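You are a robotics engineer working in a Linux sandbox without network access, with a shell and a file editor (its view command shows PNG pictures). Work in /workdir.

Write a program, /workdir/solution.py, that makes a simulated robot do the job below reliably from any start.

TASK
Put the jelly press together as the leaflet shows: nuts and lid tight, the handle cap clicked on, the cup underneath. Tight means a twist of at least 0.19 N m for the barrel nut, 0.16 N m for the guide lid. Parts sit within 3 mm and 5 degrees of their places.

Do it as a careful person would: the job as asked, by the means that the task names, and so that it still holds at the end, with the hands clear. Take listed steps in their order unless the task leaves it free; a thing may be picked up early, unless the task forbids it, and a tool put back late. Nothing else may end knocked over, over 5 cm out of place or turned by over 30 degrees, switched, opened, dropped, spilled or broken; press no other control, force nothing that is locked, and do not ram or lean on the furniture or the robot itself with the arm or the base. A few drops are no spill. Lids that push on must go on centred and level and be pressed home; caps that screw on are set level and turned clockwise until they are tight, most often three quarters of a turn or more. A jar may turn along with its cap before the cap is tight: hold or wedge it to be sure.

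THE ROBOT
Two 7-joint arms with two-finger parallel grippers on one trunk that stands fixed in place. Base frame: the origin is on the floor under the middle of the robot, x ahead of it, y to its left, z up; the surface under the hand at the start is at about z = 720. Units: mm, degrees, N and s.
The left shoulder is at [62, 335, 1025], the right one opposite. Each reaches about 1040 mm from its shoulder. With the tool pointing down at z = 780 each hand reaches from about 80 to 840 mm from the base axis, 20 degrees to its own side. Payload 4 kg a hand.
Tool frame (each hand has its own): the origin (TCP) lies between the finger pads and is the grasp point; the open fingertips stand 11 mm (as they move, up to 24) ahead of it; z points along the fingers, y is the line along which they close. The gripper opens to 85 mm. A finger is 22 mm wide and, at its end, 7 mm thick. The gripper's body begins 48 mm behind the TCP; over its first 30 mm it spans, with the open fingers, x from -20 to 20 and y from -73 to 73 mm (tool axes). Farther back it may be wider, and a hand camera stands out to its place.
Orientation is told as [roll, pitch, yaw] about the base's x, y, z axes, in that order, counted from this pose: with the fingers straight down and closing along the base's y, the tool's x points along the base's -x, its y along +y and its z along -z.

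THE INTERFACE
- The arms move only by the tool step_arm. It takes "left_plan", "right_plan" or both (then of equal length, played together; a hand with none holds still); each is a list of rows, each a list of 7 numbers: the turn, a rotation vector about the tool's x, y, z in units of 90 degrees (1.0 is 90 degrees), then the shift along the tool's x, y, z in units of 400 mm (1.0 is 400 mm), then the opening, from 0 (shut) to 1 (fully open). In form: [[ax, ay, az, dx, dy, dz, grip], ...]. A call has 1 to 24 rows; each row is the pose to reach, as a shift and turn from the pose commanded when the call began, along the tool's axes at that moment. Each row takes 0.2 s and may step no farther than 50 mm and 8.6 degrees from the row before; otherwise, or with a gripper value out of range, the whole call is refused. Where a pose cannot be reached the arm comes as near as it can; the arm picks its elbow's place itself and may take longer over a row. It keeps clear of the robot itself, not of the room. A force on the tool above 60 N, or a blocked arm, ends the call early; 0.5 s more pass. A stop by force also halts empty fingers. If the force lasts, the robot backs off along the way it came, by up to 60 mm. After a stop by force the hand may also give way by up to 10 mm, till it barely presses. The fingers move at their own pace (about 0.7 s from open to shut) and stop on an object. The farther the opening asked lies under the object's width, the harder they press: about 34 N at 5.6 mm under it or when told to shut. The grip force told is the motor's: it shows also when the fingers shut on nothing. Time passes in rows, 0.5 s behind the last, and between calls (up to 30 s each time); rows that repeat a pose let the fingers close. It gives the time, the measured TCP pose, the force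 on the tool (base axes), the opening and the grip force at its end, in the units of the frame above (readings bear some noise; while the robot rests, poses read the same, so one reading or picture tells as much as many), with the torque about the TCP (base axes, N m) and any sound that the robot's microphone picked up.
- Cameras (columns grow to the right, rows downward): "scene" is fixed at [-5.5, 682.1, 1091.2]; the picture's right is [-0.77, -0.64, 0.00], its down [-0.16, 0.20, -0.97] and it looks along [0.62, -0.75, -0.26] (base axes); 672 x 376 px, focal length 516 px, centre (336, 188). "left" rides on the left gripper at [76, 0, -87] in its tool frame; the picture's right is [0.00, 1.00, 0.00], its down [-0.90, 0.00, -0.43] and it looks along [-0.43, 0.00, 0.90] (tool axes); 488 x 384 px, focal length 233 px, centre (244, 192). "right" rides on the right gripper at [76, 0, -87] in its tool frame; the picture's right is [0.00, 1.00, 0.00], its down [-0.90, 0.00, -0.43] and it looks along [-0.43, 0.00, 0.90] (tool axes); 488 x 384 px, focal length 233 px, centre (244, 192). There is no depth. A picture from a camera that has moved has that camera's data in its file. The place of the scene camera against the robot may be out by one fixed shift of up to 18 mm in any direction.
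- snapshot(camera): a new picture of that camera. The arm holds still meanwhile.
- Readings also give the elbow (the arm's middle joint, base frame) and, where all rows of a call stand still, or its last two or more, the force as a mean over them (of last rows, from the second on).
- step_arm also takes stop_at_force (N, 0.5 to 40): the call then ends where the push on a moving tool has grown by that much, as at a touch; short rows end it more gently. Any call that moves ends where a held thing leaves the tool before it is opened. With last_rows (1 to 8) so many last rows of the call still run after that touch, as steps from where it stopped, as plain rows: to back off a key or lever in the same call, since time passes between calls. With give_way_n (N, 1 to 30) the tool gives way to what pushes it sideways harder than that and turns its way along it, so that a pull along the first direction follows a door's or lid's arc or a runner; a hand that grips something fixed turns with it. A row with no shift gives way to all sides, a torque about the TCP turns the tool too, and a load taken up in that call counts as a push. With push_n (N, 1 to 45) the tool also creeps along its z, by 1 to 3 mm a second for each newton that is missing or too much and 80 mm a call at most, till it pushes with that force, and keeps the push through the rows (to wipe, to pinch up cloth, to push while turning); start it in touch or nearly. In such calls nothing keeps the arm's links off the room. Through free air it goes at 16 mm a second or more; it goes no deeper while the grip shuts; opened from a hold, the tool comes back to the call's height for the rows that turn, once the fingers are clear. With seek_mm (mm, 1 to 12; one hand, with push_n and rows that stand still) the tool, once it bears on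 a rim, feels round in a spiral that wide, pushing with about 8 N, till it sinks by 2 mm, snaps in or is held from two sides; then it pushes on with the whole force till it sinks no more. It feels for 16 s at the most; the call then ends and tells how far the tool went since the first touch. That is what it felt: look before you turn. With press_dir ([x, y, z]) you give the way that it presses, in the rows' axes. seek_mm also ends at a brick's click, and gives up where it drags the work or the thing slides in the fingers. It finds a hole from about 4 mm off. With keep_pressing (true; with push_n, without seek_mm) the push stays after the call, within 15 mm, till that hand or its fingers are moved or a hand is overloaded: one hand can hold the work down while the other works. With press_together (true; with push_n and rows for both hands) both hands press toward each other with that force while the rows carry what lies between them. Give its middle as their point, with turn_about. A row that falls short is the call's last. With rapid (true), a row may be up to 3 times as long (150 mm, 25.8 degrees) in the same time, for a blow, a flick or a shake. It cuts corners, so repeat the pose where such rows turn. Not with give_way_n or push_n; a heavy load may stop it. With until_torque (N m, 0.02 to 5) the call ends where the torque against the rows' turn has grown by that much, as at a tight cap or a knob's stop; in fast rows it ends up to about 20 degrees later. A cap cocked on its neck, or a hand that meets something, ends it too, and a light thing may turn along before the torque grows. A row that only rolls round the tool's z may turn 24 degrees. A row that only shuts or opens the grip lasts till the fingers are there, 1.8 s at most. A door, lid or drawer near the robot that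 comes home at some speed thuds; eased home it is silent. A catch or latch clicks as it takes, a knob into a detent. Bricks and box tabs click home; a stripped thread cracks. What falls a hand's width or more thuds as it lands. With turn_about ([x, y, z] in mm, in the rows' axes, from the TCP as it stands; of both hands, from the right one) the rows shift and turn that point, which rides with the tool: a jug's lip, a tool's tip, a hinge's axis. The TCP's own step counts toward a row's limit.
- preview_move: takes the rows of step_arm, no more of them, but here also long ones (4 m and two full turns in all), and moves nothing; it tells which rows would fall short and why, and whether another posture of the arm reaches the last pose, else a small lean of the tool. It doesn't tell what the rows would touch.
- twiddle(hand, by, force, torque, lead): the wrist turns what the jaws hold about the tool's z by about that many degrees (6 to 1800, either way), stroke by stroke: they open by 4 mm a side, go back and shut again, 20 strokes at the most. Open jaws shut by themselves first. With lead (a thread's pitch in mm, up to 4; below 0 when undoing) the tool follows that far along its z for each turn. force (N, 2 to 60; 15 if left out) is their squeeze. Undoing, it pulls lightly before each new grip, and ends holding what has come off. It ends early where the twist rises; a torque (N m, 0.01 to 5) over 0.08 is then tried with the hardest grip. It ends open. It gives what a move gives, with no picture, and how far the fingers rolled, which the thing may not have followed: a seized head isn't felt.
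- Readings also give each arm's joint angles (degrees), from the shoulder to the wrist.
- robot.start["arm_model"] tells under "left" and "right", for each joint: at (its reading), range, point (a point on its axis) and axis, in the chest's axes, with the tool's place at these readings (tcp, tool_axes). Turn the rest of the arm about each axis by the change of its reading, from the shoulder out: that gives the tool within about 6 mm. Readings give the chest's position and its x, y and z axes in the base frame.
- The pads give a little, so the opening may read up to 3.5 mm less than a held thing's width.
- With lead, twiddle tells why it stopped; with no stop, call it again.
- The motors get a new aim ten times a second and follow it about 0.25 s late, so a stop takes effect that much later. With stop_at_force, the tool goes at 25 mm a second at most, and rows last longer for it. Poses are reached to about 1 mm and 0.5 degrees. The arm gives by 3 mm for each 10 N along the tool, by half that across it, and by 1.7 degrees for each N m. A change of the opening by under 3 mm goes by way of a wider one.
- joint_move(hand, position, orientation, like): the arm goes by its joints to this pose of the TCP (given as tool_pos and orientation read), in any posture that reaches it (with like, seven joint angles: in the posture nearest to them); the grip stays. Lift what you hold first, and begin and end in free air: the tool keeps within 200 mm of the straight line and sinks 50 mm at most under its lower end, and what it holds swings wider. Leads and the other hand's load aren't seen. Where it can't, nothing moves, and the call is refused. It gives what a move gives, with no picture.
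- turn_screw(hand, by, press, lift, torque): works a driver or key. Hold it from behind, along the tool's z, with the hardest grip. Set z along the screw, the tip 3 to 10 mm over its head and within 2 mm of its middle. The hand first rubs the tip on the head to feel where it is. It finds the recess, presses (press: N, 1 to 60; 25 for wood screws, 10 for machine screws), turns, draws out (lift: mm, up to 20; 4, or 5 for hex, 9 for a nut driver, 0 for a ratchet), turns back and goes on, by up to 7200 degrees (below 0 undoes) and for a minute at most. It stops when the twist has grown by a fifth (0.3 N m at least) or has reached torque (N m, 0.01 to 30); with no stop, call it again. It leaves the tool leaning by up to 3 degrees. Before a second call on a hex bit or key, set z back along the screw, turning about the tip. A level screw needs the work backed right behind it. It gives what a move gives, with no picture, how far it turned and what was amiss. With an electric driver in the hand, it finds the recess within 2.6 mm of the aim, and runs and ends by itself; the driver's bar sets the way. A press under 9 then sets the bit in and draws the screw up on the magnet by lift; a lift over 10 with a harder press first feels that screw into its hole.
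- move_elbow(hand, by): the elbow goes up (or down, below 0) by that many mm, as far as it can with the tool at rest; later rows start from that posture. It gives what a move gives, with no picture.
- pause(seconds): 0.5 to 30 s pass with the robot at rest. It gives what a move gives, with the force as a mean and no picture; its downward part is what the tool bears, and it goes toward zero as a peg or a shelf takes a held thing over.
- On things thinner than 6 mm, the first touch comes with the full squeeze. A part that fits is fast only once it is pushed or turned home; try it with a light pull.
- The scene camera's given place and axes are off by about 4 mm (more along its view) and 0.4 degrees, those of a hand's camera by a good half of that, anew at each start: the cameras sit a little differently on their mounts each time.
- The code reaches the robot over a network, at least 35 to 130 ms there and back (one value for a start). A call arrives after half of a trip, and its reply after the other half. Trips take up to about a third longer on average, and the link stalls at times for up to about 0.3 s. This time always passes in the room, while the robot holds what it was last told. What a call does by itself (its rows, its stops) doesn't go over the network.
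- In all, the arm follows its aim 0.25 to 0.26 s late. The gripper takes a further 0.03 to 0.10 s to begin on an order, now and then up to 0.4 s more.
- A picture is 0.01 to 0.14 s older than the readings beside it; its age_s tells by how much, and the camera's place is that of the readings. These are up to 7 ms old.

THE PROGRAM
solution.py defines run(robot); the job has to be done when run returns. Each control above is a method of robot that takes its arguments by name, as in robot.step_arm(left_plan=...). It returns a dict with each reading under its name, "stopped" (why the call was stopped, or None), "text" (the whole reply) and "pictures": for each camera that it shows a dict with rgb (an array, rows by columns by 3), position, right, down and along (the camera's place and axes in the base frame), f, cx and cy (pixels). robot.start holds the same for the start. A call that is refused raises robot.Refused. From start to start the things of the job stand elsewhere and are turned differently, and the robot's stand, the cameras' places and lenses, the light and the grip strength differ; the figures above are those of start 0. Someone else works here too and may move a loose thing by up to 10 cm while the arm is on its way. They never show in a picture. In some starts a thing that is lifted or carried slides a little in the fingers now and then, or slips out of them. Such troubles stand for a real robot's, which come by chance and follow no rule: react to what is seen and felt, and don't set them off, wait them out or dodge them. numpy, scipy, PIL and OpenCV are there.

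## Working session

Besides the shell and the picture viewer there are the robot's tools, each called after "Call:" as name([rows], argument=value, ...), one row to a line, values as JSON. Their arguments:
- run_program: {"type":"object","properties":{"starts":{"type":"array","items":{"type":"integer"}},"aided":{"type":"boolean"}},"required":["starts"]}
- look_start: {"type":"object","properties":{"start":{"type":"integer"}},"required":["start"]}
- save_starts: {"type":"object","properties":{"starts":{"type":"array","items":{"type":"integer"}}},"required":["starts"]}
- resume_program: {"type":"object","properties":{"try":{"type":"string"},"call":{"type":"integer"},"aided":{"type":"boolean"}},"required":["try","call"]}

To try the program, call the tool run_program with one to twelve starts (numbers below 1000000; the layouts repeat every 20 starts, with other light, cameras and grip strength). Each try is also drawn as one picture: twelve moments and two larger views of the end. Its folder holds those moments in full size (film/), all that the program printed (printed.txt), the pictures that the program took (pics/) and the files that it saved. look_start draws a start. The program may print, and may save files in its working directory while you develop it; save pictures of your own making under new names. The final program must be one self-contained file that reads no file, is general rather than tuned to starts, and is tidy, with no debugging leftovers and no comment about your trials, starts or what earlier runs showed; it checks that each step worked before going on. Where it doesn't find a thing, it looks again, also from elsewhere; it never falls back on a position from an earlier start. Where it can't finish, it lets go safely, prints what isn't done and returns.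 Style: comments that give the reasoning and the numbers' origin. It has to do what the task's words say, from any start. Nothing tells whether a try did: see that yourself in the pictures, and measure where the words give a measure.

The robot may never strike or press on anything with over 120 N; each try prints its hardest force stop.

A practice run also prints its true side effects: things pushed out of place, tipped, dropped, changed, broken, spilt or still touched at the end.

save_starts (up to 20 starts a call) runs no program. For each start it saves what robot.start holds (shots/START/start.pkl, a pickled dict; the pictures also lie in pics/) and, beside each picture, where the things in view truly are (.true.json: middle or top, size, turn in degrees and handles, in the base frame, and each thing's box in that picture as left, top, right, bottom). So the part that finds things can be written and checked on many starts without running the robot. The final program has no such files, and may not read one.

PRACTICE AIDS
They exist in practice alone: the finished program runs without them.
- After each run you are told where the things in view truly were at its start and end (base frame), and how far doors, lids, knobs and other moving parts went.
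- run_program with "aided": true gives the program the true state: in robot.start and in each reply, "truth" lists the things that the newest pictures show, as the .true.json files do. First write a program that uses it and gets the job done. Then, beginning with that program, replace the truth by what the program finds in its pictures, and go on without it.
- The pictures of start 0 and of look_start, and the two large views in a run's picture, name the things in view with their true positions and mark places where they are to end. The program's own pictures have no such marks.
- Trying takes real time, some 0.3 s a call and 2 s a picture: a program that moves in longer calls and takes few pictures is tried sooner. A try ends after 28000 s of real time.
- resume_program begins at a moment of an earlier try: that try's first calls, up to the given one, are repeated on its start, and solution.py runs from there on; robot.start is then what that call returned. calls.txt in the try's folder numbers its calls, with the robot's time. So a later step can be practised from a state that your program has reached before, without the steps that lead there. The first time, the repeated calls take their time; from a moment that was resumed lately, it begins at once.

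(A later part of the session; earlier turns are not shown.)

```bash
cd /workdir && ls && wc -l src/*.py && cat build.py && cat src/a_base.py src/b_arm.py
```

```text
build.py
old
pics
runs
shots
solution.py
src
src_v1
src_v2
start0
tools
view
   86 src/a_base.py
  218 src/b_arm.py
  173 src/c_shapes.py
  258 src/d_vision.py
  103 src/e_room.py
  139 src/f_parts.py
  213 src/g_scene.py
  484 src/h_job.py
   70 src/x_drop.py
   12 src/x_hand.py
   35 src/x_survey.py
   30 src/z_debug.py
 1821 total
import glob, sys, re
final = 'final' in sys.argv
extra = [a for a in sys.argv[1:] if a.endswith('.py')]
files = sorted(f for f in glob.glob('/workdir/src/*.py') if f.split('/')[-1][0] in 'abcdefghij')
if not final: files += ['/workdir/src/z_debug.py'] + extra
src = ''.join(open(f).read() for f in files)
if final: src = ''.join(l for l in src.splitlines(True) if not l.rstrip().endswith('#D'))
compile(src, 'solution.py', 'exec')
open('/workdir/solution.py', 'w').write(src); print(len(src.splitlines()), 'lines')
import itertools
import math
from dataclasses import dataclass

import cv2
import numpy as np
from scipy.ndimage import gaussian_filter
from scipy.spatial.transform import Rotation as Rot

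UP = np.array([0.0, 0.0, 1.0])
TOOL_DOWN = np.diag([-1.0, 1.0, -1.0])      # the tool's axes at orientation [0, 0, 0]
CAMERA_AT = np.array([76.0, 0.0, -87.0])    # the hand camera, in the tool frame
TABLE_Z = 720.0                             # as the task gives it; refined on the stand
WRIST_BACK = 309.5                          # wrist centre behind the TCP (arm model)
UPPER_ARM, FOREARM = 421.0, 314.5
REACH = (270.0, 728.0)                      # shoulder to wrist: 245 folded, 735 stretched
FULL_OPEN = 85.0


class Trouble(Exception):
    """A step did not work; the message says what was seen or felt."""


def wrap(angle):
    return (angle + 180.0) % 360.0 - 180.0


def about(axis, degrees):
    return Rot.from_euler(axis, degrees, degrees=True).as_matrix()


def norm(v):
    return float(np.linalg.norm(v))


def unit(v):
    return v / norm(v)


class Pose:
    """A rigid frame: p is its origin and the columns of R are its axes."""

    def __init__(self, p=(0, 0, 0), R=np.eye(3)):
        self.p, self.R = np.array(p, float), np.array(R, float)

    def __matmul__(self, other):
        return Pose(self.out(other.p), self.R @ other.R)

    def inv(self):
        return Pose(-self.p @ self.R, self.R.T)

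    def out(self, points):
        return np.asarray(points) @ self.R.T + self.p

    def into(self, points):
        return (np.asarray(points) - self.p) @ self.R

    def shifted(self, d):
        return Pose(self.p + d, self.R)

    def raised(self, dz):
        return self.shifted(dz * UP)

    def at_height(self, z):
        return self.raised(z - self.p[2])

    def angle_to(self, other):
        return math.degrees(Rot.from_matrix(self.R.T @ other.R).magnitude())

    @property
    def yaw(self):
        return math.degrees(math.atan2(-self.R[0, 1], self.R[1, 1]))


def upright(x, y, z, yaw=0.0):
    return Pose((x, y, z), about('z', yaw))


def tool_pose(p, yaw, pitch=0.0):
    """The tool pointing down; a pitch above 0 leans the wrist away from the camera's side."""
    return Pose(p, about('z', yaw) @ about('y', pitch) @ TOOL_DOWN)


def blend(a, b, t):
    turn = Rot.from_matrix(a.R.T @ b.R).as_rotvec()
    return Pose(a.p + t * (b.p - a.p), a.R @ Rot.from_rotvec(t * turn).as_matrix())


# ---------------------------------------------------------------- the arms

class Link:
    """The robot's calls, and the readings that came back last."""

    def __init__(self, robot):
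        self.robot, self.last, self.heard = robot, robot.start, ''

    def call(self, name, **arguments):
        try:
            reply = getattr(self.robot, name)(**arguments)
        except self.robot.Refused as refusal:
            raise Trouble(f'{name} was refused: {refusal}') from None
        if 'left_tool_pos' in reply:
            self.last = reply
        self.heard += ' ' + str(reply.get('heard') or '')
        if reply.get('heard'): note('  HEARD', reply['heard'])  #D
        return reply


class Arm:
    def __init__(self, link, side):
        self.link, self.side = link, side
        self.sign = 1 if side == 'left' else -1
        start = link.robot.start
        chest = Pose(start['chest position'], np.array(start['chest axes']).T)
        self.shoulder = chest.out(start['arm_model'][side]['point'][1])
        self.opening = min(FULL_OPEN, self.width)
        self.aim = self.pose            # where the controller is believed to aim: rows count from it
        self.camera_at = self.pose.into(start['pictures'][side]['position'])
        self.mount = np.zeros(6)        # the camera's error on its mount (mm, degrees)

    def reading(self, name):
        return np.array(self.link.last[f'{self.side}_{name}'], float)

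    @property
    def pose(self):
        turn = Rot.from_euler('xyz', self.reading('orientation'), degrees=True).as_matrix()
        return Pose(self.reading('tool_pos'), turn @ TOOL_DOWN)

    @property
    def width(self):
        return float(self.reading('gripper_width'))

    def wrist(self, pose):
        return pose.p - WRIST_BACK * pose.R[:, 2] - self.shoulder

    def stretch(self, pose):
        return norm(self.wrist(pose))

    def bearing(self, pose):
        x, y, _ = self.wrist(pose)
        return math.degrees(math.atan2(y, x))

    def roll_at(self, pose):
        """How far the last joint is turned clockwise with the elbow up: its ends lie where the yaw is the arm's bearing."""
        return wrap(self.bearing(pose) + 180.0 - pose.yaw)

    @property
    def roll(self):
        return self.sign * self.reading('joint angles')[6]

    @property
    def twisted(self):
        """Whether the shoulder or the wrist has flipped over, so that a joint there works near its end."""
        joints = self.reading('joint angles')
        return min(joints[1], joints[5]) < 0 or max(abs(joints[0]), abs(joints[4])) > 120

    def reaches(self, pose):
        return REACH[0] < self.stretch(pose) < REACH[1]

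    def strain(self, pose):
        """Grows toward the end of the reach and of the roll, and where the wrist would have to bend backward."""
        x, y, z = self.wrist(pose)
        stretch, level = math.hypot(x, y, z), math.hypot(x, y)
        forearm = math.asin(z / stretch) - math.acos((stretch ** 2 + FOREARM ** 2 - UPPER_ARM ** 2) / (2 * stretch * FOREARM))
        bend = math.sin(forearm) * (x * pose.R[0, 2] + y * pose.R[1, 2]) / level - math.cos(forearm) * pose.R[2, 2]
        return max(0, stretch - 660) / 30 + max(0, abs(self.roll_at(pose)) - 135) / 20 + max(0, 0.3 - bend) * 8

    def within_reach(self, pose, reach=REACH[1] - 8):
        """The pose, drawn level toward the shoulder as far as is needed."""
        wrist = self.wrist(pose)
        room = math.sqrt(max(reach ** 2 - wrist[2] ** 2, 1))
        return pose.shifted(min(0, room / norm(wrist[:2]) - 1) * wrist * [1, 1, 0])

    def rows(self, poses, opening):
        rows, turn = [], np.zeros(3)
        for pose in poses:
            step = self.aim.inv() @ pose
            short = Rot.from_matrix(step.R).as_rotvec(degrees=True)
            turn = min(short, short * (1 - 360 / max(norm(short), 1e-6)), key=lambda way_round: norm(way_round - turn))
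            rows.append([float(v) for v in (*turn / 90.0, *step.p / 400.0, opening / FULL_OPEN)])
        return rows

    def follow_up(self, target, reply):
        """After a call the aim is its last row, unless a stop or a short row reset it to the tool."""
        here = self.pose
        lost = reply['stopped'] or norm(here.p - target.p) > 3.0 or here.angle_to(target) > 1.5
        self.aim = here if lost else blend(target, here, 0.3)

    def play(self, poses, opening=None, **options):
        """Goes through the poses, a row each; returns why it stopped early, or None."""
        self.opening = self.opening if opening is None else opening
        poses, again = list(poses), False
        while poses:
            chunk, at = [], self.aim
            while poses and len(chunk) < 24:
                rows = math.ceil(max(norm(poses[0].p - at.p) / 48, at.angle_to(poses[0]) / 8.4))     # the limits of a row
                at = poses.pop(0) if rows <= 1 else blend(at, poses[0], 1 / rows)
                chunk.append(at)
            reply = self.link.call('step_arm', **{self.side + '_plan': self.rows(chunk, self.opening)}, **options)
            self.follow_up(at, reply)
            if reply['stopped']:
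                return reply['stopped']
            if norm(self.pose.p - at.p) > 7 or self.pose.angle_to(at) > 4:
                note('SHORT', self.pose.p, at.p.round(), round(self.pose.angle_to(at)), self.reading('joint angles'), [l for l in reply['text'].splitlines() if 'reach' in l])  #D
                if again:
                    return 'the arm fell short'
                poses, again = [at] + poses, True       # the aim may only have been off, as after a push
        return None

    def path(self, start, goal, step=40.0, turn=None):
        """A straight line in even rows. The yaw changes by turn degrees, the lean the shortest way."""
        turn = wrap(goal.yaw - start.yaw) if turn is None else turn
        level = Pose(goal.p, about('z', -turn) @ goal.R)
        count = max(1, math.ceil(norm(goal.p - start.p) / step), math.ceil(math.hypot(turn, start.angle_to(level)) / 7.5))
        poses = []
        for t in np.arange(1, count + 1) / count:
            pose = blend(start, level, t)
            poses.append(Pose(pose.p, about('z', t * turn) @ pose.R))
        return poses

    def route(self, start, goal, body, heights, floor, low=False):
        """A way from above start to above goal on which the body passes everything by 18 mm and keeps floor
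        mm off the table. It rises and sinks once; with low it keeps as near the table as that allows."""
        roll = self.roll_at(start)
        if start is self.aim:
            roll = self.roll + wrap(roll - self.roll)
        turn = wrap(self.bearing(goal) - self.bearing(start)) + roll - self.roll_at(goal)
        line = [start] + self.path(start, goal, 20.0, turn)
        if low:
            line[1:-1] = [pose.at_height(TABLE_Z) for pose in line[1:-1]]
        rows_apart = np.abs(np.subtract.outer(np.arange(len(line)), np.arange(len(line))))
        for early in (0, 1):        # in the end it rises a row early, as the arm cuts corners
            under = np.array([pose.out(body)[:, 2].min() for pose in line])
            lift = np.maximum(heights.lift_needed(line, body, 18), TABLE_Z + floor - under)
            z = np.array([pose.p[2] for pose in line]) + np.maximum(lift, 0)
            z = np.minimum(np.maximum.accumulate(z), np.maximum.accumulate(z[::-1])[::-1])
            z = (z - 25.0 * np.maximum(rows_apart - early, 0)).max(1)
            line = [pose.at_height(height) for pose, height in zip(line, z)]
            line[1:-1] = map(self.within_reach, line[1:-1])
        return line

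    def previews(self, *legs):
        """Whether the robot itself finds the legs in reach, one after the other."""
        count = 24 // len(legs)
        poses = [leg[i] for leg in legs for i in np.unique(np.linspace(0, len(leg) - 1, count).round().astype(int))]
        try:
            reply = self.link.call('preview_move', **{self.side + '_plan': self.rows(poses, self.opening)})
        except Trouble as refusal:
            note('preview refused', refusal)  #D
            return False
        if 'fall short' in reply['text']: note('preview', re.sub(r'(, \d+)+ ', ' ', reply['text'])[:130])  #D
        return 'fall short' not in reply['text']

    def move(self, goal, step=40.0, opening=None, **options):
        return self.play(self.path(self.aim, goal, step), opening, **options)

    def follow(self, route, opening=None):
        """Rises to a route's start, straight up as far as the arm stretches, and goes along it."""
        rise = [self.within_reach(pose, REACH[1] + 5) for pose in self.path(self.aim, route[0], 22)]
        return self.play(rise) or self.play(route[1:], opening)

    def untwist(self, goal):
        """Goes to a pose high in free air by the joints, into the posture with the elbow up and ahead."""
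        like = [-self.sign * self.bearing(goal), 15, 0, 85, 0, 80, self.sign * self.roll_at(goal)]
        self.link.call('joint_move', hand=self.side, position=goal.p.tolist(), like=like,
                       orientation=Rot.from_matrix(goal.R @ TOOL_DOWN).as_euler('xyz', degrees=True).tolist())
        self.aim = self.pose
        note('untwisted', self.side, self.pose.p, self.reading('joint angles'))  #D

    def settle(self, goal):
        """Works off what is left of the pose error, at half gain since the joints stick a little."""
        for _ in range(4):
            here = self.pose
            if norm((goal.p - here.p)[:2]) < 0.4 and here.angle_to(goal) < 0.5:
                return
            half = blend(here, goal, 0.5)
            self.move(Pose(self.aim.p + half.p - here.p, half.R @ here.R.T @ self.aim.R))

    def grip(self, opening):
        self.play([self.aim], opening)

    def spin(self, degrees, pitch, **options):
        """Rolls the tool clockwise along a thread; rows that only roll may turn 24 degrees."""
        count = math.ceil(abs(degrees) / 23.5)
        poses = [self.aim @ upright(0, 0, pitch * turn / 360, turn) for turn in np.linspace(0, degrees, count + 1)[1:]]
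        rows = [[0, 0, turn / 90, 0, 0, pitch * turn / 360 / 400, self.opening / FULL_OPEN]
                for turn in np.linspace(0, degrees, count + 1)[1:].tolist()]
        reply = self.link.call('step_arm', **{self.side + '_plan': rows}, **options)
        self.follow_up(poses[-1], reply)
        return reply['stopped']

    def twiddle(self, degrees, pitch, **options):
        reply = self.link.call('twiddle', hand=self.side, by=float(degrees), lead=pitch, **options)
        self.aim, self.opening = self.pose, self.width
        note('  twiddle', reply['stopped'], reply.get('fingers rolled'), reply.get('heard'))  #D
        return reply['stopped'] or ''

    def press(self, force, **options):
        """Creeps straight down until it pushes with the force."""
        reply = self.link.call('step_arm', **{self.side + '_plan': self.rows([self.aim] * 10, self.opening)},
                               push_n=force, press_dir=(-UP @ self.aim.R).tolist(), **options)
        self.aim = self.pose
        note('press', force, options, self.reading('wrist_force'), reply['stopped'], {k: v for k, v in reply.items() if not k.startswith(('left', 'right', 'chest', 'text', 'pictures', 'truth'))})  #D
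        return reply['stopped']
```

```bash
cd /workdir && cat src/c_shapes.py src/d_vision.py
```

```text
# ---------------------------------------------------------------- the shapes of the things and of the hand

class Shape:
    """Solids in a thing's own frame: ('rod', x, y, r, z0, z1) along z, ('bore', ...) cut out, and
    ('box', x0, x1, y0, y1, z0, z1). Those under plain take up room but have no edges worth fitting."""

    def __init__(self, *solids, plain=()):
        self.drawn, self.solids = solids, solids + tuple(plain)
        points = np.vstack([self.edges(s, None)[0] for s in self.solids])
        self.low, self.high = points.min(0), points.max(0)
        self.middle = (self.low + self.high) / 2
        self.radius = float(np.linalg.norm(points - self.middle, axis=1).max())
        self.points = points
        inside = np.random.default_rng(0).uniform(self.low, self.high, (3000, 3))
        self.core = inside[self.distance(inside, filled=True) < -1.5][:150]

    def distance(self, points, filled=False):
        """Signed distance from the surface, below 0 inside."""
        x, y, z = np.moveaxis(points, -1, 0)
        nearest = np.full(x.shape, np.inf)
        for kind, *s in self.solids:
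            gaps = [np.maximum(s[-2] - z, z - s[-1])]
            if kind == 'box':
                gaps += [np.maximum(s[0] - x, x - s[1]), np.maximum(s[2] - y, y - s[3])]
            else:
                gaps += [np.hypot(x - s[0], y - s[1]) - s[2]]
            if kind != 'bore':
                outside = np.sqrt(sum(np.maximum(g, 0) ** 2 for g in gaps))
                nearest = np.minimum(nearest, outside + np.minimum(np.maximum.reduce(gaps), 0))
            elif not filled:
                nearest = np.maximum(nearest, -np.maximum(gaps[0] - 1, gaps[1]))
        return nearest

    @staticmethod
    def edges(solid, eye):
        """Points about 3.5 mm apart on a solid's edges and on its outline from the eye, with their directions."""
        kind, *s = solid
        points, directions = [], []

        def line(a, b):
            a, b = np.array(a, float), np.array(b, float)
            count = min(30, max(2, round(norm(b - a) / 3.5)))
            points.append(a + np.outer((np.arange(count) + 0.5) / count, b - a))
            directions.append(np.tile((b - a) / norm(b - a), (count, 1)))

        if kind == 'box':
            for a, b in itertools.combinations(itertools.product(s[0:2], s[2:4], s[4:6]), 2):
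                if sum(p != q for p, q in zip(a, b)) == 1:
                    line(a, b)
        else:
            x, y, r, z0, z1 = s
            a = np.linspace(0, 2 * np.pi, max(12, 4 * round(r / 1.8)), endpoint=False)
            for z in (z0, z1):
                points.append(np.c_[x + r * np.cos(a), y + r * np.sin(a), np.full(len(a), z)])
                directions.append(np.c_[-np.sin(a), np.cos(a), 0 * a])
            if kind == 'rod':
                sides = np.arange(4) * np.pi / 2
                if eye is not None:
                    half = math.acos(r / max(r, math.hypot(eye[0] - x, eye[1] - y)))
                    sides = math.atan2(eye[1] - y, eye[0] - x) + np.array([-half, half])
                for b in sides:
                    foot = (x + r * math.cos(b), y + r * math.sin(b))
                    line((*foot, z0), (*foot, z1))
        return np.vstack(points), np.vstack(directions)

    def hides(self, points, eye):
        """Which of the points have this shape between them and the eye."""
        rays = eye - points
        rays /= np.linalg.norm(rays, axis=1)[:, None]
        to_middle = self.middle - points
        along = (to_middle * rays).sum(1)
        near = (np.linalg.norm(to_middle - along[:, None] * rays, axis=1) < self.radius) & (along > -self.radius)
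        steps = np.r_[np.arange(0, 8, 0.7), np.arange(8, 2 * self.radius + 8, 2.0)]
        steps = np.maximum(along[near] - self.radius, 0)[:, None] + steps
        hidden = np.zeros(len(points), bool)
        hidden[near] = (self.distance(points[near, None] + steps[..., None] * rays[near, None]) < -0.3).any(1)
        return hidden

    def outline(self, eye):
        """The edge points that can be seen from the eye, and their directions."""
        points, directions = (np.vstack(part) for part in zip(*(self.edges(s, eye) for s in self.drawn)))
        seen = ~self.hides(points, eye)
        return points[seen], directions[seen]


# Sizes in mm, from close pictures: an edge stands where it shows, at the foot of its bevel. The stand's origin
# is on the table under its hole, with x along the studs and -y to its front; a part's is under its axis.
STUD_X, BASE_TOP, PLATE_TOP = 65.0, 14.0, 97.0
SHAPES = {
    'stand': Shape(('box', -85, 85, -64.8, 85, 4.3, 11.7), ('box', -82, 82, -33.9, 78.1, 87.3, 96.4),
                   ('bore', 0, 0, 25.7, 87.3, 96.4),
                   plain=[('box', -30, 30, 58, 78, 12, 87), ('rod', -STUD_X, 0, 3, 96.4, 119), ('rod', STUD_X, 0, 3, 96.4, 119)]),
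    'barrel': Shape(('rod', 0, 0, 24.4, 0, 59.3), ('bore', 0, 0, 22.4, 2.5, 59.3), ('bore', 0, 0, 19.5, 0, 2.5),
                    ('box', 23.5, 77, -8.4, 8.4, 26, 29.7), ('bore', STUD_X, 0, 3.4, 26, 29.7),
                    ('box', -77, -23.5, -8.4, 8.4, 26, 29.7), ('bore', -STUD_X, 0, 3.4, 26, 29.7)),
    'nut': Shape(('rod', 0, 0, 12.15, 5.4, 15.1), ('rod', 0, 0, 8.4, 0.3, 5.4), ('bore', 0, 0, 3.1, 0.3, 15.1)),
    'basket': Shape(('rod', 0, 0, 21.05, 1.3, 67.3), ('bore', 0, 0, 19.7, 3, 67.3)),
    'plunger': Shape(('rod', 0, 0, 18.25, 1.8, 15.4), ('rod', 0, 0, 4.8, 15.4, 105), ('rod', 0, 0, 3.3, 105, 128)),
    'lid': Shape(('rod', 0, 0, 28.85, 0.5, 24), ('rod', 0, 0, 10.8, 24, 31.5), ('bore', 0, 0, 5.2, 20, 31.5),
                 ('bore', 0, 0, 25.5, 0.5, 20)),
    'bar': Shape(('box', -44.9, 44.9, -9, 9, 0.2, 13.5), ('bore', 0, 0, 3.5, 0.2, 13.5)),
    'cap': Shape(('rod', 0, 0, 9.7, 0.6, 11.7), ('bore', 0, 0, 3.8, 0.6, 8), plain=[('rod', 0, 0, 6, 11.7, 15.5)]),
    'cup': Shape(('rod', 0, 0, 28.4, 1.2, 41.5), ('bore', 0, 0, 25.3, 3, 41.5), ('box', -6.3, 6.3, -81.1, -27.8, 27.6, 38.6)),
}
REPEATS = {'stand': 360, 'cup': 360, 'barrel': 180, 'bar': 180}     # the turn after which it looks the same; others are round


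# How a part can come to rest after a fall: its lean from upright, and its turn about its own axis. An ear, the
# handle or the rod's tip then touches the table; the lid may also lie on its boss and rim, the bar stand on end.
FALLEN = {'barrel': ((90, 0), (90, 12), (90, -12), (180, 0)), 'cup': ((90, 74), (90, -74), (180, 0)), 'plunger': ((90, 0), (97.5, 0)),
          'lid': ((90, 0), (158, 0), (180, 0)), 'bar': ((90, 0), (90, 90)),
          'nut': ((90, 0), (180, 0)), 'basket': ((90, 0), (180, 0)), 'cap': ((90, 0), (180, 0))}


def resting(kind, R, x, y, level=TABLE_Z):
    """The pose with these axes in which the thing rests on the level with its middle over x and y."""
    shape = SHAPES[kind]
    under = 0 if R[2, 2] > 0.999 else (shape.points @ R[2]).min()
    return Pose((x, y, level - under) - R @ shape.middle * [1, 1, 0], R)


class Thing:
    def __init__(self, kind, pose=None, shape=None):
        self.kind, self.pose, self.shape = kind, pose, shape or SHAPES[kind]

    @property
    def middle(self):
        return self.pose.out(self.shape.middle)

    @property
    def fallen(self):
        return self.pose.R[2, 2] < 0.999

    def gap(self, points):
        return self.shape.distance(self.pose.into(points), filled=True)

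    def overlaps(self, other):
        return any((a.gap(b.pose.out(b.shape.core)) < 0).mean() > 0.1 for a, b in ((self, other), (other, self)))


def tips_ahead(opening):
    """The fingertips swing on 57 mm links: 11 mm ahead of the TCP when open, 25 when shut."""
    return 11.0 + math.sqrt(57.15 ** 2 - (37.7 - (FULL_OPEN - opening) / 2) ** 2) - 43.0


def finger_pieces(opening):
    """The corners of the pads, the links and the palm as convex pieces in the tool frame."""
    half, tip = opening / 2, tips_ahead(min(opening, FULL_OPEN))
    pad = [(half, tip), (half + 7, tip), (half + 12.5, tip - 5), (half + 13, tip - 28), (half, tip - 38)]
    outer = [(half + 2, tip - 30), (half + 18, tip - 28), (half + 32, tip - 38), (63 + half / 4, -70), (60, -90), (30, -80)]
    inner = [(half + 1, tip - 37), (half + 14, tip - 37), (24, -62), (7, -62)]
    palm = [(0, -48), (17, -48), (42, -72), (42, -90), (0, -90)]
    return [np.array([(x, side * y, z) for y, z in outline for x in (-depth, depth)])
            for outline, depth in ((pad, 11), (outer, 14), (inner, 20), (palm, 20)) for side in (-1, 1)]


# Behind the fingers, as one hand's camera sees the other hand: wrist, cable box, camera, its stalk, sensor bar.
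HAND_BACK = Shape(('rod', 0, 0, 38, -150, -90), ('rod', 0, 0, 40, -260, -150), ('rod', 0, 0, 55, -365, -260),
                  ('box', -55, -30, -19, 19, -118, -76),
                  ('box', 64, 101, -15, 15, -113, -76), ('box', 38, 70, -5, 5, -124, -99), ('box', 37, 83, -47, 47, -160, -131))


def hand_points(opening):
    """Points over the hand's surface, in the tool frame."""
    points = [HAND_BACK.points[::2]]
    for corners in finger_pieces(opening):
        ring = corners.reshape(-1, 2, 3)
        rim = np.vstack([np.linspace(a, b, 1 + math.ceil(norm(b[0] - a[0]) / 9), endpoint=False)
                         for a, b in zip(ring, np.roll(ring, 1, axis=0))])
        points += [rim[:, 0], rim[:, 1], rim.mean(1)]
    return np.vstack(points)


# ---------------------------------------------------------------- seeing

def sample(image, uv, how=cv2.INTER_LINEAR):
    uv = np.nan_to_num(uv).clip(-1e4, 1e4).astype(np.float32)
    if uv.ndim == 2:
        return sample(image, uv[:, None], how)[:, 0]
    return cv2.remap(image, uv[..., 0], uv[..., 1], how, borderMode=cv2.BORDER_CONSTANT)


def edge_field(lab, blur=0.7):
    """Each pixel's edge as a vector at twice its angle, nearing length 1 for a clear edge whatever its
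    contrast or sign. Grain is about 1 unit of Lab a pixel, so edges count from 2 on."""
    smooth = cv2.GaussianBlur(lab, (0, 0), blur)
    gx, gy = (cv2.Scharr(smooth, cv2.CV_32F, *d, scale=1 / 32) for d in ((1, 0), (0, 1)))
    xx, yy, xy = (gx * gx).sum(2), (gy * gy).sum(2), (gx * gy).sum(2)
    return np.dstack([xx - yy, 2 * xy]) / (xx + yy + 2.0 ** 2)[..., None]


def doubled(normals):
    x, y = normals.T
    return np.c_[x * x - y * y, 2 * x * y]


class View:
    """One picture of a hand's camera."""

    def __init__(self, picture, arm):
        self.arm, self.tool, self.rgb = arm, arm.pose, np.ascontiguousarray(picture['rgb'], np.uint8)
        axes = np.array([picture['right'], picture['down'], picture['along']], float).T
        # The camera's place is taken from the tool's reading, since the moves are measured by that too.
        self.given = Pose(self.tool.out(arm.camera_at), Rot.from_matrix(axes).as_matrix())
        self.f, self.centre = picture['f'], np.array([picture['cx'], picture['cy']]) - 0.5
        self.lab = cv2.cvtColor(self.rgb.astype(np.float32) / 255, cv2.COLOR_RGB2Lab) * np.float32([1, 0.7, 0.7])
        self.field = edge_field(self.lab)
        # What the hand covers, with 5 pixels to spare for the camera's error on its mount.
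        covered = np.zeros(self.rgb.shape[:2], np.uint8)
        for corners in finger_pieces(arm.width):
            uv = self.project(self.tool.out(corners))
            cv2.fillConvexPoly(covered, cv2.convexHull(uv.round().astype(np.int32)), 1)
        covered[[0, -1]] = covered[:, [0, -1]] = 1
        self.free = np.float32(1 - cv2.dilate(covered, np.ones((9, 9), np.uint8)))

    def camera(self):
        mount = self.arm.mount
        return self.given @ Pose(mount[:3], Rot.from_rotvec(mount[3:], degrees=True).as_matrix())

    def project(self, points, camera=None):
        q = (camera or self.camera()).into(points)
        return self.centre + self.f * q[..., :2] / np.maximum(q[..., 2:], 1.0)

    def rays(self, uv):
        rays = np.c_[(uv - self.centre) / self.f, np.ones(len(uv))] @ self.camera().R.T
        return rays / np.linalg.norm(rays, axis=1)[:, None]

    def outline(self, thing, others=()):
        """The thing's edge points in sight: in its own frame, in the picture, and their normals there."""
        camera = self.camera()
        if sample(self.free, self.project(thing.pose.out(thing.shape.points[::7]), camera)).max() < 1:
            return np.zeros((0, 3)), np.zeros((0, 2)), np.zeros((0, 2))
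        own, directions = thing.shape.outline(thing.pose.into(camera.p))
        points = thing.pose.out(own)
        uv = self.project(points, camera)
        along = self.project(thing.pose.out(own + 0.1 * directions), camera) - uv
        length = np.linalg.norm(along, axis=1)
        seen = (sample(self.free, uv) > 0.99) & (length > 0.01)
        for other in others:
            if other is not thing and seen.any():
                seen[seen] = ~other.shape.hides(other.pose.into(points[seen]), other.pose.into(camera.p))
        return own[seen], uv[seen], along[seen, ::-1] * [-1, 1] / length[seen, None]

    def colours(self, thing, others=()):
        """What the picture shows where the thing should be in sight."""
        camera, points = self.camera(), thing.pose.out(thing.shape.core)
        uv = self.project(points, camera)
        seen = sample(self.free, uv) > 0.99
        for other in others:
            if other is not thing and seen.any():
                seen[seen] = ~other.shape.hides(other.pose.into(points[seen]), other.pose.into(camera.p))
        return sample(self.lab, uv)[seen]

    def find_edges(self, uv, normals, reach):
        """Looks along each normal for the strongest edge nearby; gives how far off it is and how strong."""
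        steps = np.arange(-reach - 1, reach + 1.01, 0.25)
        lines = uv[:, None] + normals[:, None] * steps[:, None]
        sideways = normals[:, None, ::-1] * [-1, 1]
        profile = sum(sample(self.lab, lines + k * sideways, cv2.INTER_CUBIC) for k in (-1, 0, 1)) / 3
        slope = np.linalg.norm(profile[:, 4:] - profile[:, :-4], axis=2)
        before, here, after, steps = slope[:, :-2], slope[:, 1:-1], slope[:, 2:], steps[3:-3]
        peaks = np.where((here >= after) & (here > before), here, 0)
        at = np.arange(len(uv)), np.argmax(peaks * np.exp(-0.5 * (steps / (0.6 * reach)) ** 2), axis=1)
        bend = np.minimum(before[at] - 2 * here[at] + after[at], -1e-6)
        return steps[at[1]] + 0.25 * np.clip(0.5 * (before[at] - after[at]) / bend, -1, 1), peaks[at]


def match(thing, views, others=()):
    """How well the pictures show the thing where it is thought to be: about 0.6 if they do, 0 to 0.2 if not."""
    total = count = 0
    for view in views:
        _, uv, normals = view.outline(thing, others)
        if len(uv):
            total += float((sample(view.field, uv) * doubled(normals)).sum())
            count += len(uv)
    return total / (count + 10)


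def pierced_end_down(basket, views):
    """The basket's outline is the same from either end, but its floor is full of edges (0.5 or more) where the far
    half of its mouth shows a smooth wall (0.2 or less). Above 0 if that fits the pose, below 0 if it is reversed."""
    disc, votes = basket.shape.core[np.linalg.norm(basket.shape.core[:, :2], axis=1) < 15, :2], [0.0]
    for view, (z, outward) in itertools.product(views, ((basket.shape.low[2], -1), (basket.shape.high[2], 1))):
        eye = basket.pose.into(view.camera().p) - z * UP
        far = disc[disc @ eye[:2] < 0]
        uv = view.project(basket.pose.out(np.c_[far, np.full(len(far), z)]))
        if outward * eye[2] > 0.5 * norm(eye) and sample(view.free, uv).min() > 0.99:
            votes.append(outward * (0.35 - np.linalg.norm(sample(view.field, uv), axis=1).mean()))
    note('    votes', np.round(votes[1:], 2), basket.pose.R[:, 2].round(1))  #D
    return float(np.mean(votes))


class Palette:
    """For each kind of part, how much more a colour speaks for it than for anything else in the first pictures."""
    BIN, COUNT = np.array([5.0, 1.5, 1.5]), (21, 64, 64)

    def __init__(self, views, things):
        everything = self.spread([view.lab[view.free > 0][::5] for view in views])
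        self.share = {}
        for kind in {thing.kind for thing in things}:
            own = self.spread([view.colours(thing, things) for view in views for thing in things if thing.kind == kind])
            self.share[kind] = own / (own + everything + 1e-6)

    def bins(self, lab):
        return tuple(np.moveaxis(np.clip(lab / self.BIN + [0, 32, 32], 0, np.array(self.COUNT) - 1).astype(int), -1, 0))

    def spread(self, samples):
        counts = np.zeros(self.COUNT)
        np.add.at(counts, self.bins(np.vstack(samples)), 1)
        return gaussian_filter(counts / max(1, counts.sum()), 1, mode='nearest')

    def likeness(self, thing, views, others=()):
        """Near 1 if the pictures have the thing's colours where it is thought to be, near 0 if not."""
        if thing.kind not in self.share:
            return 1.0
        shares = self.share[thing.kind][self.bins(np.vstack([view.colours(thing, others) for view in views]))]
        return float(shares.sum() / (len(shares) + 10))

    def near(self, kind, view):
        """How well each pixel, or one beside it, goes with the kind."""
        if kind not in self.share:
            return view.free
        shares = np.float32(self.share[kind][self.bins(view.lab)])
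        return cv2.dilate(cv2.blur(shares, (3, 3)), np.ones((7, 7), np.uint8))


ON_TABLE = (30, 30, 0, 0, 0, 30)         # how far a fit may shift (mm) and turn (degrees) a thing that stands
MOUNT_ERROR = (1.5, 1.5, 3.0, 0.2, 0.2, 0.2)    # the task's figures for the hands' cameras


def fit(thing, views, others=(), freedom=ON_TABLE, axes=np.eye(3), reaches=(4, 3, 2, 1.5, 1.5), calibrate=()):
    """Moves the thing along and about the axes until its edges lie on the pictures' edges (robust least
    squares). The cameras of the arms in calibrate are moved on their mounts along with it."""
    start = thing.pose
    pivot = start.out(thing.shape.middle * [0, 0, 1])
    spread = np.concatenate([freedom, *[MOUNT_ERROR for _ in calibrate]]).astype(float)
    free = np.flatnonzero(spread)
    x = np.concatenate([np.zeros(6), *[arm.mount for arm in calibrate]])

    def place(x):
        turn = Rot.from_rotvec(axes @ x[3:6], degrees=True).as_matrix()
        thing.pose = Pose(pivot + turn @ (start.p - pivot) + axes @ x[:3], turn @ start.R)
        for k, arm in enumerate(calibrate, 1):
            arm.mount = x[6 * k:6 * k + 6].copy()

    def errors(x, found):
        place(x)
        return np.concatenate([((view.project(thing.pose.out(own)) - uv) * normals).sum(1) for view, own, uv, normals in found])

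    for reach in reaches:
        found, trust = [], []
        for view in views:
            own, uv, normals = view.outline(thing, others)
            if len(own):
                off, strength = view.find_edges(uv, normals, reach)
                found.append((view, own, uv + normals * off[:, None], normals))
                trust.append(np.clip((strength - 1.5) / 7, 0, 1))
        if not found:
            return
        trust, error = np.concatenate(trust), errors(x, found)
        slopes = np.array([(errors(x + 0.01 * np.eye(len(x))[k], found) - error) / 0.01 for k in free]).T
        prior, step = 1 / spread[free] ** 2, np.zeros(len(free))
        for _ in range(5):
            weighted = slopes.T * trust / (1 + ((error + slopes @ step) / (0.25 * reach)) ** 2)
            step = -np.linalg.solve(weighted @ slopes + np.diag(prior), weighted @ error + prior * x[free])
        x[free] += step
        place(x)


class Overhead:
    """Pictures laid onto level planes over a piece of the table. Edges that truly lie at a plane's height
    fall on each other there from all views, so a rim of known size and height stands out."""
    CELL = 2.0

    def __init__(self, views, table, centre, half, behind=(), weights=None):
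        self.views, self.table, self.behind, self.fields = views, table, behind, {}
        self.weights = weights or [view.free for view in views]
        across = np.arange(-half, half + 1, self.CELL)
        self.xy = np.dstack(np.meshgrid(centre[0] + across, centre[1] + across))

    def layers(self, height):
        """Each view laid onto the plane, with where it sees the plane."""
        points = np.dstack([self.xy, np.full(self.xy.shape[:2], self.table + height)])
        for view, weight in zip(self.views, self.weights):
            free = view.free.copy()
            for thing in self.behind:
                for solid in thing.shape.solids:
                    uv = view.project(thing.pose.out(Shape.edges(solid, None)[0]))
                    cv2.fillConvexPoly(free, cv2.convexHull(uv.round().astype(np.int32)), 0)
            uv = view.project(points)
            yield sample(view.lab, uv), cv2.erode(sample(free, uv), np.ones((3, 3), np.uint8)), sample(weight, uv)

    def field(self, height):
        if height not in self.fields:
            total = count = 0
            for lab, seen, weight in self.layers(height):
                total, count = total + edge_field(lab, 0.5) * (seen * weight)[..., None], count + seen
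            self.fields[height] = total / (count + 0.7)[..., None]
        return self.fields[height]

    def candidates(self, kind, count, lean=0, spin=0):
        """The likeliest places of a thing that rests so, by the level edges that it shows from above."""
        shape, R = SHAPES[kind], about('x', lean) @ about('z', spin)
        rest = resting(kind, R, 0, 0, 0)
        own, directions = shape.outline(rest.into(1e4 * UP))
        points, directions = rest.out(own), directions @ R.T
        level = (np.abs(directions[:, 2]) < 0.7) & (points[:, 2] > 4)
        points, directions = points[level], directions[level]
        heights = 3 * np.round(points[:, 2] / 3)
        size = math.ceil(np.linalg.norm(points[:, :2], axis=1).max() / self.CELL) + 1
        yaws = np.arange(0, 360 if lean % 180 else REPEATS.get(kind, 1), 4 if kind == 'stand' else 6)
        best, best_yaw = np.full(self.xy.shape[:2], -np.inf), np.zeros(self.xy.shape[:2])
        for yaw in yaws:
            score, turn = 0, about('z', yaw)[:2, :2].T
            for height in np.unique(heights):
                u, v = (points[heights == height, :2] @ turn / self.CELL + size).round().astype(int).T
                for channel, weights in enumerate(-doubled(directions[heights == height, :2] @ turn).T):
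                    kernel = np.zeros((2 * size + 1,) * 2, np.float32)
                    np.add.at(kernel, (v, u), weights)
                    score = score + cv2.filter2D(self.field(height)[..., channel], -1, kernel, borderType=cv2.BORDER_CONSTANT)
            best_yaw[score > best] = yaw
            best = np.maximum(best, score)
        found = []
        for _ in range(count):
            at = np.unravel_index(np.argmax(best), best.shape)
            for back in (0, 180)[:1 + (lean == 90)]:        # from above, a lying part looks much the same either way round
                found.append(Thing(kind, resting(kind, about('z', best_yaw[at] + back) @ R, *self.xy[at], self.table)))
            best[np.linalg.norm(self.xy - self.xy[at], axis=2) < 14] = -np.inf
        return found
```

```bash
cd /workdir && cat src/e_room.py src/f_parts.py
```

```text
# ---------------------------------------------------------------- the room round the work

def feature_points(views):
    """Points on printed and patterned surfaces, from features that two views agree on."""
    sift, described, points = cv2.SIFT_create(contrastThreshold=0.02), [], [np.zeros((0, 3))]
    for view in views:
        keys, words = sift.detectAndCompute(cv2.cvtColor(view.rgb, cv2.COLOR_RGB2GRAY), view.free.astype(np.uint8))
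        if len(keys) > 1:
            described.append((view.camera().p, view.rays(np.array([key.pt for key in keys]) - 0.25), words))
    for (a, rays_a, words_a), (b, rays_b, words_b) in itertools.combinations(described, 2):
        pairs = [(m.queryIdx, m.trainIdx) for m, rival in cv2.BFMatcher().knnMatch(words_a, words_b, k=2)
                 if m.distance < 0.8 * rival.distance]
        if pairs:
            u, v = (rays[list(at)] for rays, at in zip((rays_a, rays_b), zip(*pairs)))
            cos = np.minimum((u * v).sum(1), 0.9999)
            s = (u - cos[:, None] * v) @ (b - a) / (1 - cos ** 2)
            t = s * cos - v @ (b - a)
            p, q = a + s[:, None] * u, b + t[:, None] * v
            sound = (np.linalg.norm(p - q, axis=1) < 2.5) & (cos < math.cos(math.radians(12))) & (s > 80) & (t > 80) & (s < 800)
            points.append((p + q)[sound] / 2)
    return np.vstack(points)


def find_leaflet(views):
    """The leaning plane that most features above the table lie on, as a frame on its foot line (x along
    the foot, y away behind it), with its slope and the features on it; None if there is none."""
    points = feature_points(views)
    points = points[(points[:, 2] > TABLE_Z + 15) & (points[:, 2] < TABLE_Z + 320)]
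    on, dice = np.zeros(len(points), bool), np.random.default_rng(0)
    for _ in range(1500 if len(points) > 20 else 0):
        a, b, c = points[dice.choice(len(points), 3, replace=False)]
        normal = np.cross(b - a, c - a)
        if 0.1 * norm(normal) < abs(normal[2]) < 0.8 * norm(normal):
            on = max(on, np.abs((points - a) @ normal) < 2.5 * norm(normal), key=np.sum)
    if on.sum() < 20:
        return None
    points = points[on]
    normal = np.linalg.svd(points - points.mean(0), full_matrices=False)[2][2]
    normal *= np.sign(normal[2])
    slope = norm(normal[:2]) / normal[2]
    foot = upright(*points.mean(0), math.degrees(math.atan2(normal[0], -normal[1])))
    return foot.shifted((TABLE_Z - foot.p[2]) * (UP + foot.R[:, 1] / slope)), slope, points


class Heights:
    """How high things reach (base z) over each 2 mm cell of the room ahead; 0 where the table is bare."""
    CELL, CORNER, COUNT = 2.0, np.array([0.0, -600.0]), 601

    def __init__(self, room=None, things=()):
        self.grid = np.zeros((self.COUNT, self.COUNT), np.float32) if room is None else room.grid.copy()
        self.grown = {}
        for thing in things:
            for solid in thing.shape.solids:
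                points, patch = thing.pose.out(Shape.edges(solid, None)[0]), np.zeros_like(self.grid)
                cv2.fillConvexPoly(patch, cv2.convexHull(self.cells(points).round().astype(np.int32)), points[:, 2].max())
                np.maximum(self.grid, patch, out=self.grid)

    def cells(self, points):
        return (points[..., :2] - self.CORNER) / self.CELL

    def lift_needed(self, poses, body, margin):
        """How far each pose must rise for the body's points to pass everything by the margin."""
        if margin not in self.grown:
            size = 2 * round(margin / self.CELL) + 1
            self.grown[margin] = cv2.dilate(self.grid, cv2.getStructuringElement(cv2.MORPH_ELLIPSE, (size, size)))
        points = np.array([pose.out(body) for pose in poses])
        return (sample(self.grown[margin], self.cells(points), cv2.INTER_NEAREST) + margin - points[..., 2]).max(1)

    def clearance(self, poses, body):
        """How near the body comes to anything, in steps of 2 mm up to 14."""
        return sum(2.0 * (self.lift_needed(poses, body, margin) <= 0) for margin in range(2, 16, 2))


def map_room(views, known):
    """What stands round the work: the leaflet as a ramp, and the rest by where no view shows bare table.
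    Gives two maps: of the leaflet alone, and with the rest, whose height of 80 is a guess."""
    sure, likely = Heights(), Heights()
    half = Heights.CELL * (Heights.COUNT - 1) / 2
    overhead = Overhead(views, TABLE_Z, Heights.CORNER + half, half)
    leaflet = find_leaflet(views)
    if leaflet:
        foot, slope, features = leaflet
        x, y, _ = np.moveaxis(foot.into(np.dstack([overhead.xy, overhead.xy[..., :1]])), -1, 0)
        along = foot.into(features)[:, 0]
        # The sheet's blank border bears no features, so it is taken as 80 wider each way; it is 265 high.
        behind = (y > 0) & (x > along.min() - 80) & (x < along.max() + 80)
        sure.grid[behind] = TABLE_Z + np.minimum(slope * y[behind], 275)
    taken = cv2.dilate(Heights(things=known).grid, np.ones((13, 13), np.uint8)) > 0
    near = (np.linalg.norm(overhead.xy - known[0].pose.p[:2], axis=2) < 200) & ~taken
    bare = np.zeros(taken.shape, bool)
    for lab, seen, _ in overhead.layers(0):
        if (seen[near] > 0.99).sum() > 2000:
            lab = cv2.blur(lab, (3, 3))
            table = np.median(lab[near & (seen > 0.99)], axis=0)
            light = lab[..., 0] / table[0]        # a shadow takes up to half of the light and leaves the hue
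            bare |= (seen > 0.99) & (light > 0.5) & (np.linalg.norm(lab[..., 1:] - light[..., None] * table[1:], axis=2) < 3)
    other = cv2.morphologyEx(np.uint8(~bare & ~taken), cv2.MORPH_OPEN, np.ones((9, 9), np.uint8))
    _, patches, sizes, _ = cv2.connectedComponentsWithStats(other)
    other[sizes[patches, cv2.CC_STAT_AREA] < 700] = 0       # patches under 53 mm square are blind spots behind parts
    likely.grid = np.maximum(sure.grid, np.float32(other) * (TABLE_Z + 80))
    return sure, likely


# ---------------------------------------------------------------- how the parts are held, and where they go

@dataclass
class Grip:
    width: float            # what the gripper reads on it
    tips: float             # height of the fingertips on the part
    hold: float             # height of the middle of the pads' contact
    yaws: tuple = tuple(range(0, 360, 15))      # of the tool against the part
    spots: tuple = ((0, 0),)                    # where on the part it may be held, the best first

    def tool(self, spot, yaw, pitch):
        """The tool's pose in the part's frame; a leaning fingertip's lower corner keeps 2.5 mm off the table."""
        lean, ahead = math.radians(pitch), tips_ahead(self.width)
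        z = max(self.tips, 2.5 + 11 * abs(math.sin(lean))) + ahead * math.cos(lean)
        tool = tool_pose((*spot, z), yaw, pitch)
        return tool.shifted((self.hold - z) / math.cos(lean) * tool.R[:, 2] * [1, 1, 0])


GRIPS = {
    # Above the ears, and across them so that the camera sees one.
    'barrel': Grip(50.1, 36.5, 48, yaws=tuple(half + off for half in (0, 180) for off in range(-45, 46, 15))),
    'nut': Grip(24.1, 2.8, 10),
    # Only 9.5 mm of it stand out of the barrel, so it is held by its top and slides the last 7 mm.
    'basket': Grip(42.6, 51.5, 59),
    'plunger': Grip(10.0, 75, 90),
    # By the top of the rim: any deeper, and the palm would meet the plunger's rod.
    'lid': Grip(57.4, 12.2, 18),
    'bar': Grip(17.8, 2.5, 7, yaws=(0, 180), spots=((0, 0), (22, 0), (-22, 0))),
    'cap': Grip(19.9, 2.6, 7),
    'cup': Grip(14.2, 27.5, 33, yaws=(90, 270), spots=((0, -71),)),
}
PITCHES = (0, 10, -10, 20, -20, 30, -30)


@dataclass(eq=False)
class Hold:
    tool: Pose              # in the part's frame
    width: float
    cost: float = 0.0       # of using it rather than the plainest

    @property
    def opening(self):
        return self.width + 13.0


def upright_holds(kind, for_its_place=True):
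    grip = GRIPS[kind]
    yaws, pitches = grip.yaws, PITCHES
    if for_its_place and kind == 'cup':
        yaws, pitches = (90,), (-14, -8, -22, -30)      # camera outward and wrist leaning out, to pass the lid
    if for_its_place and kind == 'lid':
        pitches = PITCHES[:5]                           # leaning farther, the links would meet the rod
    return [Hold(grip.tool(spot, yaw, pitch), grip.width,
                 abs(pitch - pitches[0]) / 8 + 3 * (spot != grip.spots[0]) + (kind == 'barrel') * abs(wrap(2 * yaw)) / 60)
            for spot, yaw, pitch in itertools.product(grip.spots, yaws, pitches)]


def next_ups(part):
    """The directions in a fallen part that may come up next, a quarter turn nearer to upright. The bar is longer
    than the fingers open, so from its side it goes by way of standing on end; either face of it may be the top."""
    x, y, z = np.eye(3)
    up = part.pose.R[2]
    if part.kind == 'bar':
        return [x, -x] if abs(up[1]) > 0.7 else [way for way in (z, -z) if up @ way > -0.5]
    if up[2] > -0.5:
        return [z]
    if up[2] > -0.98:
        return [unit(up * [1, 1, 0])]
    return {'barrel': [y, -y], 'cup': [x, -x]}.get(part.kind) or [about('z', yaw) @ x for yaw in range(0, 360, 45)]


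def fallen_holds(part, next_up, turned=True):
    """Holds by which that direction can be turned up about the line that the fingers close along (or by which
    the part can be moved as it lies), and the part's axes after that. The hand leans by half of the turn one way
    to take the part and by the rest the other way to set it down, and stays off the table both times."""
    toward = part.pose.R @ next_up
    across, angle = unit(np.cross(toward, UP)), math.degrees(math.acos(toward[2])) * turned
    after = resting(part.kind, Rot.from_rotvec(angle * across, degrees=True).as_matrix() @ part.pose.R, 0, 0, 0)
    before = resting(part.kind, part.pose.R, 0, 0, 0)
    body = Shape(part.shape.drawn[0])
    width = float(np.ptp(body.points @ part.pose.R.T @ across))
    axis = 0 if part.kind == 'bar' else 2
    spine = body.middle + np.outer(np.arange(body.low[axis], body.high[axis]) - body.middle[axis], np.eye(3)[axis])
    shut, opened, tip = hand_points(width), hand_points(width + 13), tips_ahead(width)
    holds = []
    for lean, side in itertools.product(angle / 2 + np.array([0, -8, 8, -16, 16]), (1, -1)):
        R = before.R.T @ tool_pose((0, 0, 0), math.degrees(math.atan2(side * toward[1], side * toward[0])), side * lean).R
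        found = []
        for point, beyond, beside in itertools.product(spine[::math.ceil(len(spine) / 15)], (0, 2, 4, 7, 11), (0, 5, -5)):
            tool = Pose(point + R @ (beside, 0, beyond - tip), R)
            x, _, z = tool.into(spine).T
            pinched = spine[(np.abs(x) < 11) & (z <= tip) & (z > tip - 30)]
            if len(pinched) > 3:        # the more of its length between the pads, and the nearer its middle, the better
                found.append((20 / len(pinched) + norm(pinched.mean(0) - body.middle) / 20 + (abs(beside) - beyond) / 20, tool))
        for cost, tool in sorted(found, key=lambda pair: pair[0]):
            # It may be let fall the last 2 mm; the open fingers must pass it both from above and away again.
            if (before @ tool).out(shut)[:, 2].min() > 1.5 and (after @ tool).out(shut)[:, 2].min() > -2:
                swept = tool.out(opened) + np.array([rise * pose.R[2] for pose in (before, after) for rise in range(0, 60, 6)])[:, None]
                if part.shape.distance(swept, filled=True).min() > 3:
                    holds.append(Hold(tool, width, cost + abs(lean - angle / 2) / 10 + 2 * (side * lean < -20)))
                    break
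    return holds, after.R


@dataclass
class Step:
    """Heights are those of the part's underside above the table, as felt by lowering it."""
    kind: str
    seat: float             # where it ends
    entry: float            # where it first meets what guides it
    x: float = 0.0
    thread: float = 0.0     # the pitch
    rests: float = None     # where it rests on the start of its thread or on its catch

    def ways(self, stand):
        """The ways in, each as poses of the part from above the entry to where it is lowered."""
        if self.kind == 'cup':
            # From the front or a side, between the rails' top (21.5) and the barrel's underside (72 less its own
            # 41.5), to 4 mm before the stop at the back.
            return [[stand @ upright(x, y, self.entry + 4), stand @ upright(0, -4, self.entry + 4)]
                    for x, y in ((0, -82), (122, -4), (-122, -4))]
        return [[stand @ upright(self.x, 0, self.entry + 3, yaw)] for yaw in range(0, 360, REPEATS.get(self.kind, 20))]

    def place(self, stand, height=None):
        return stand @ upright(self.x, 0, height or self.seat)


# In the leaflet's order.
STEPS = [Step('barrel', 72, 98),
         Step('nut', 102, 119, -STUD_X, thread=1, rests=107.7),
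         Step('nut', 102, 119, STUD_X, thread=1, rests=107.7),
         Step('basket', 74.5, 132),
         Step('plunger', 77.5, 141.5),
         Step('lid', 122, 206.5, thread=3, rests=127.8),
         Step('bar', 183, 206.5),
         Step('cap', 197.5, 206.5, rests=199),
         Step('cup', 14, 21.5)]
```

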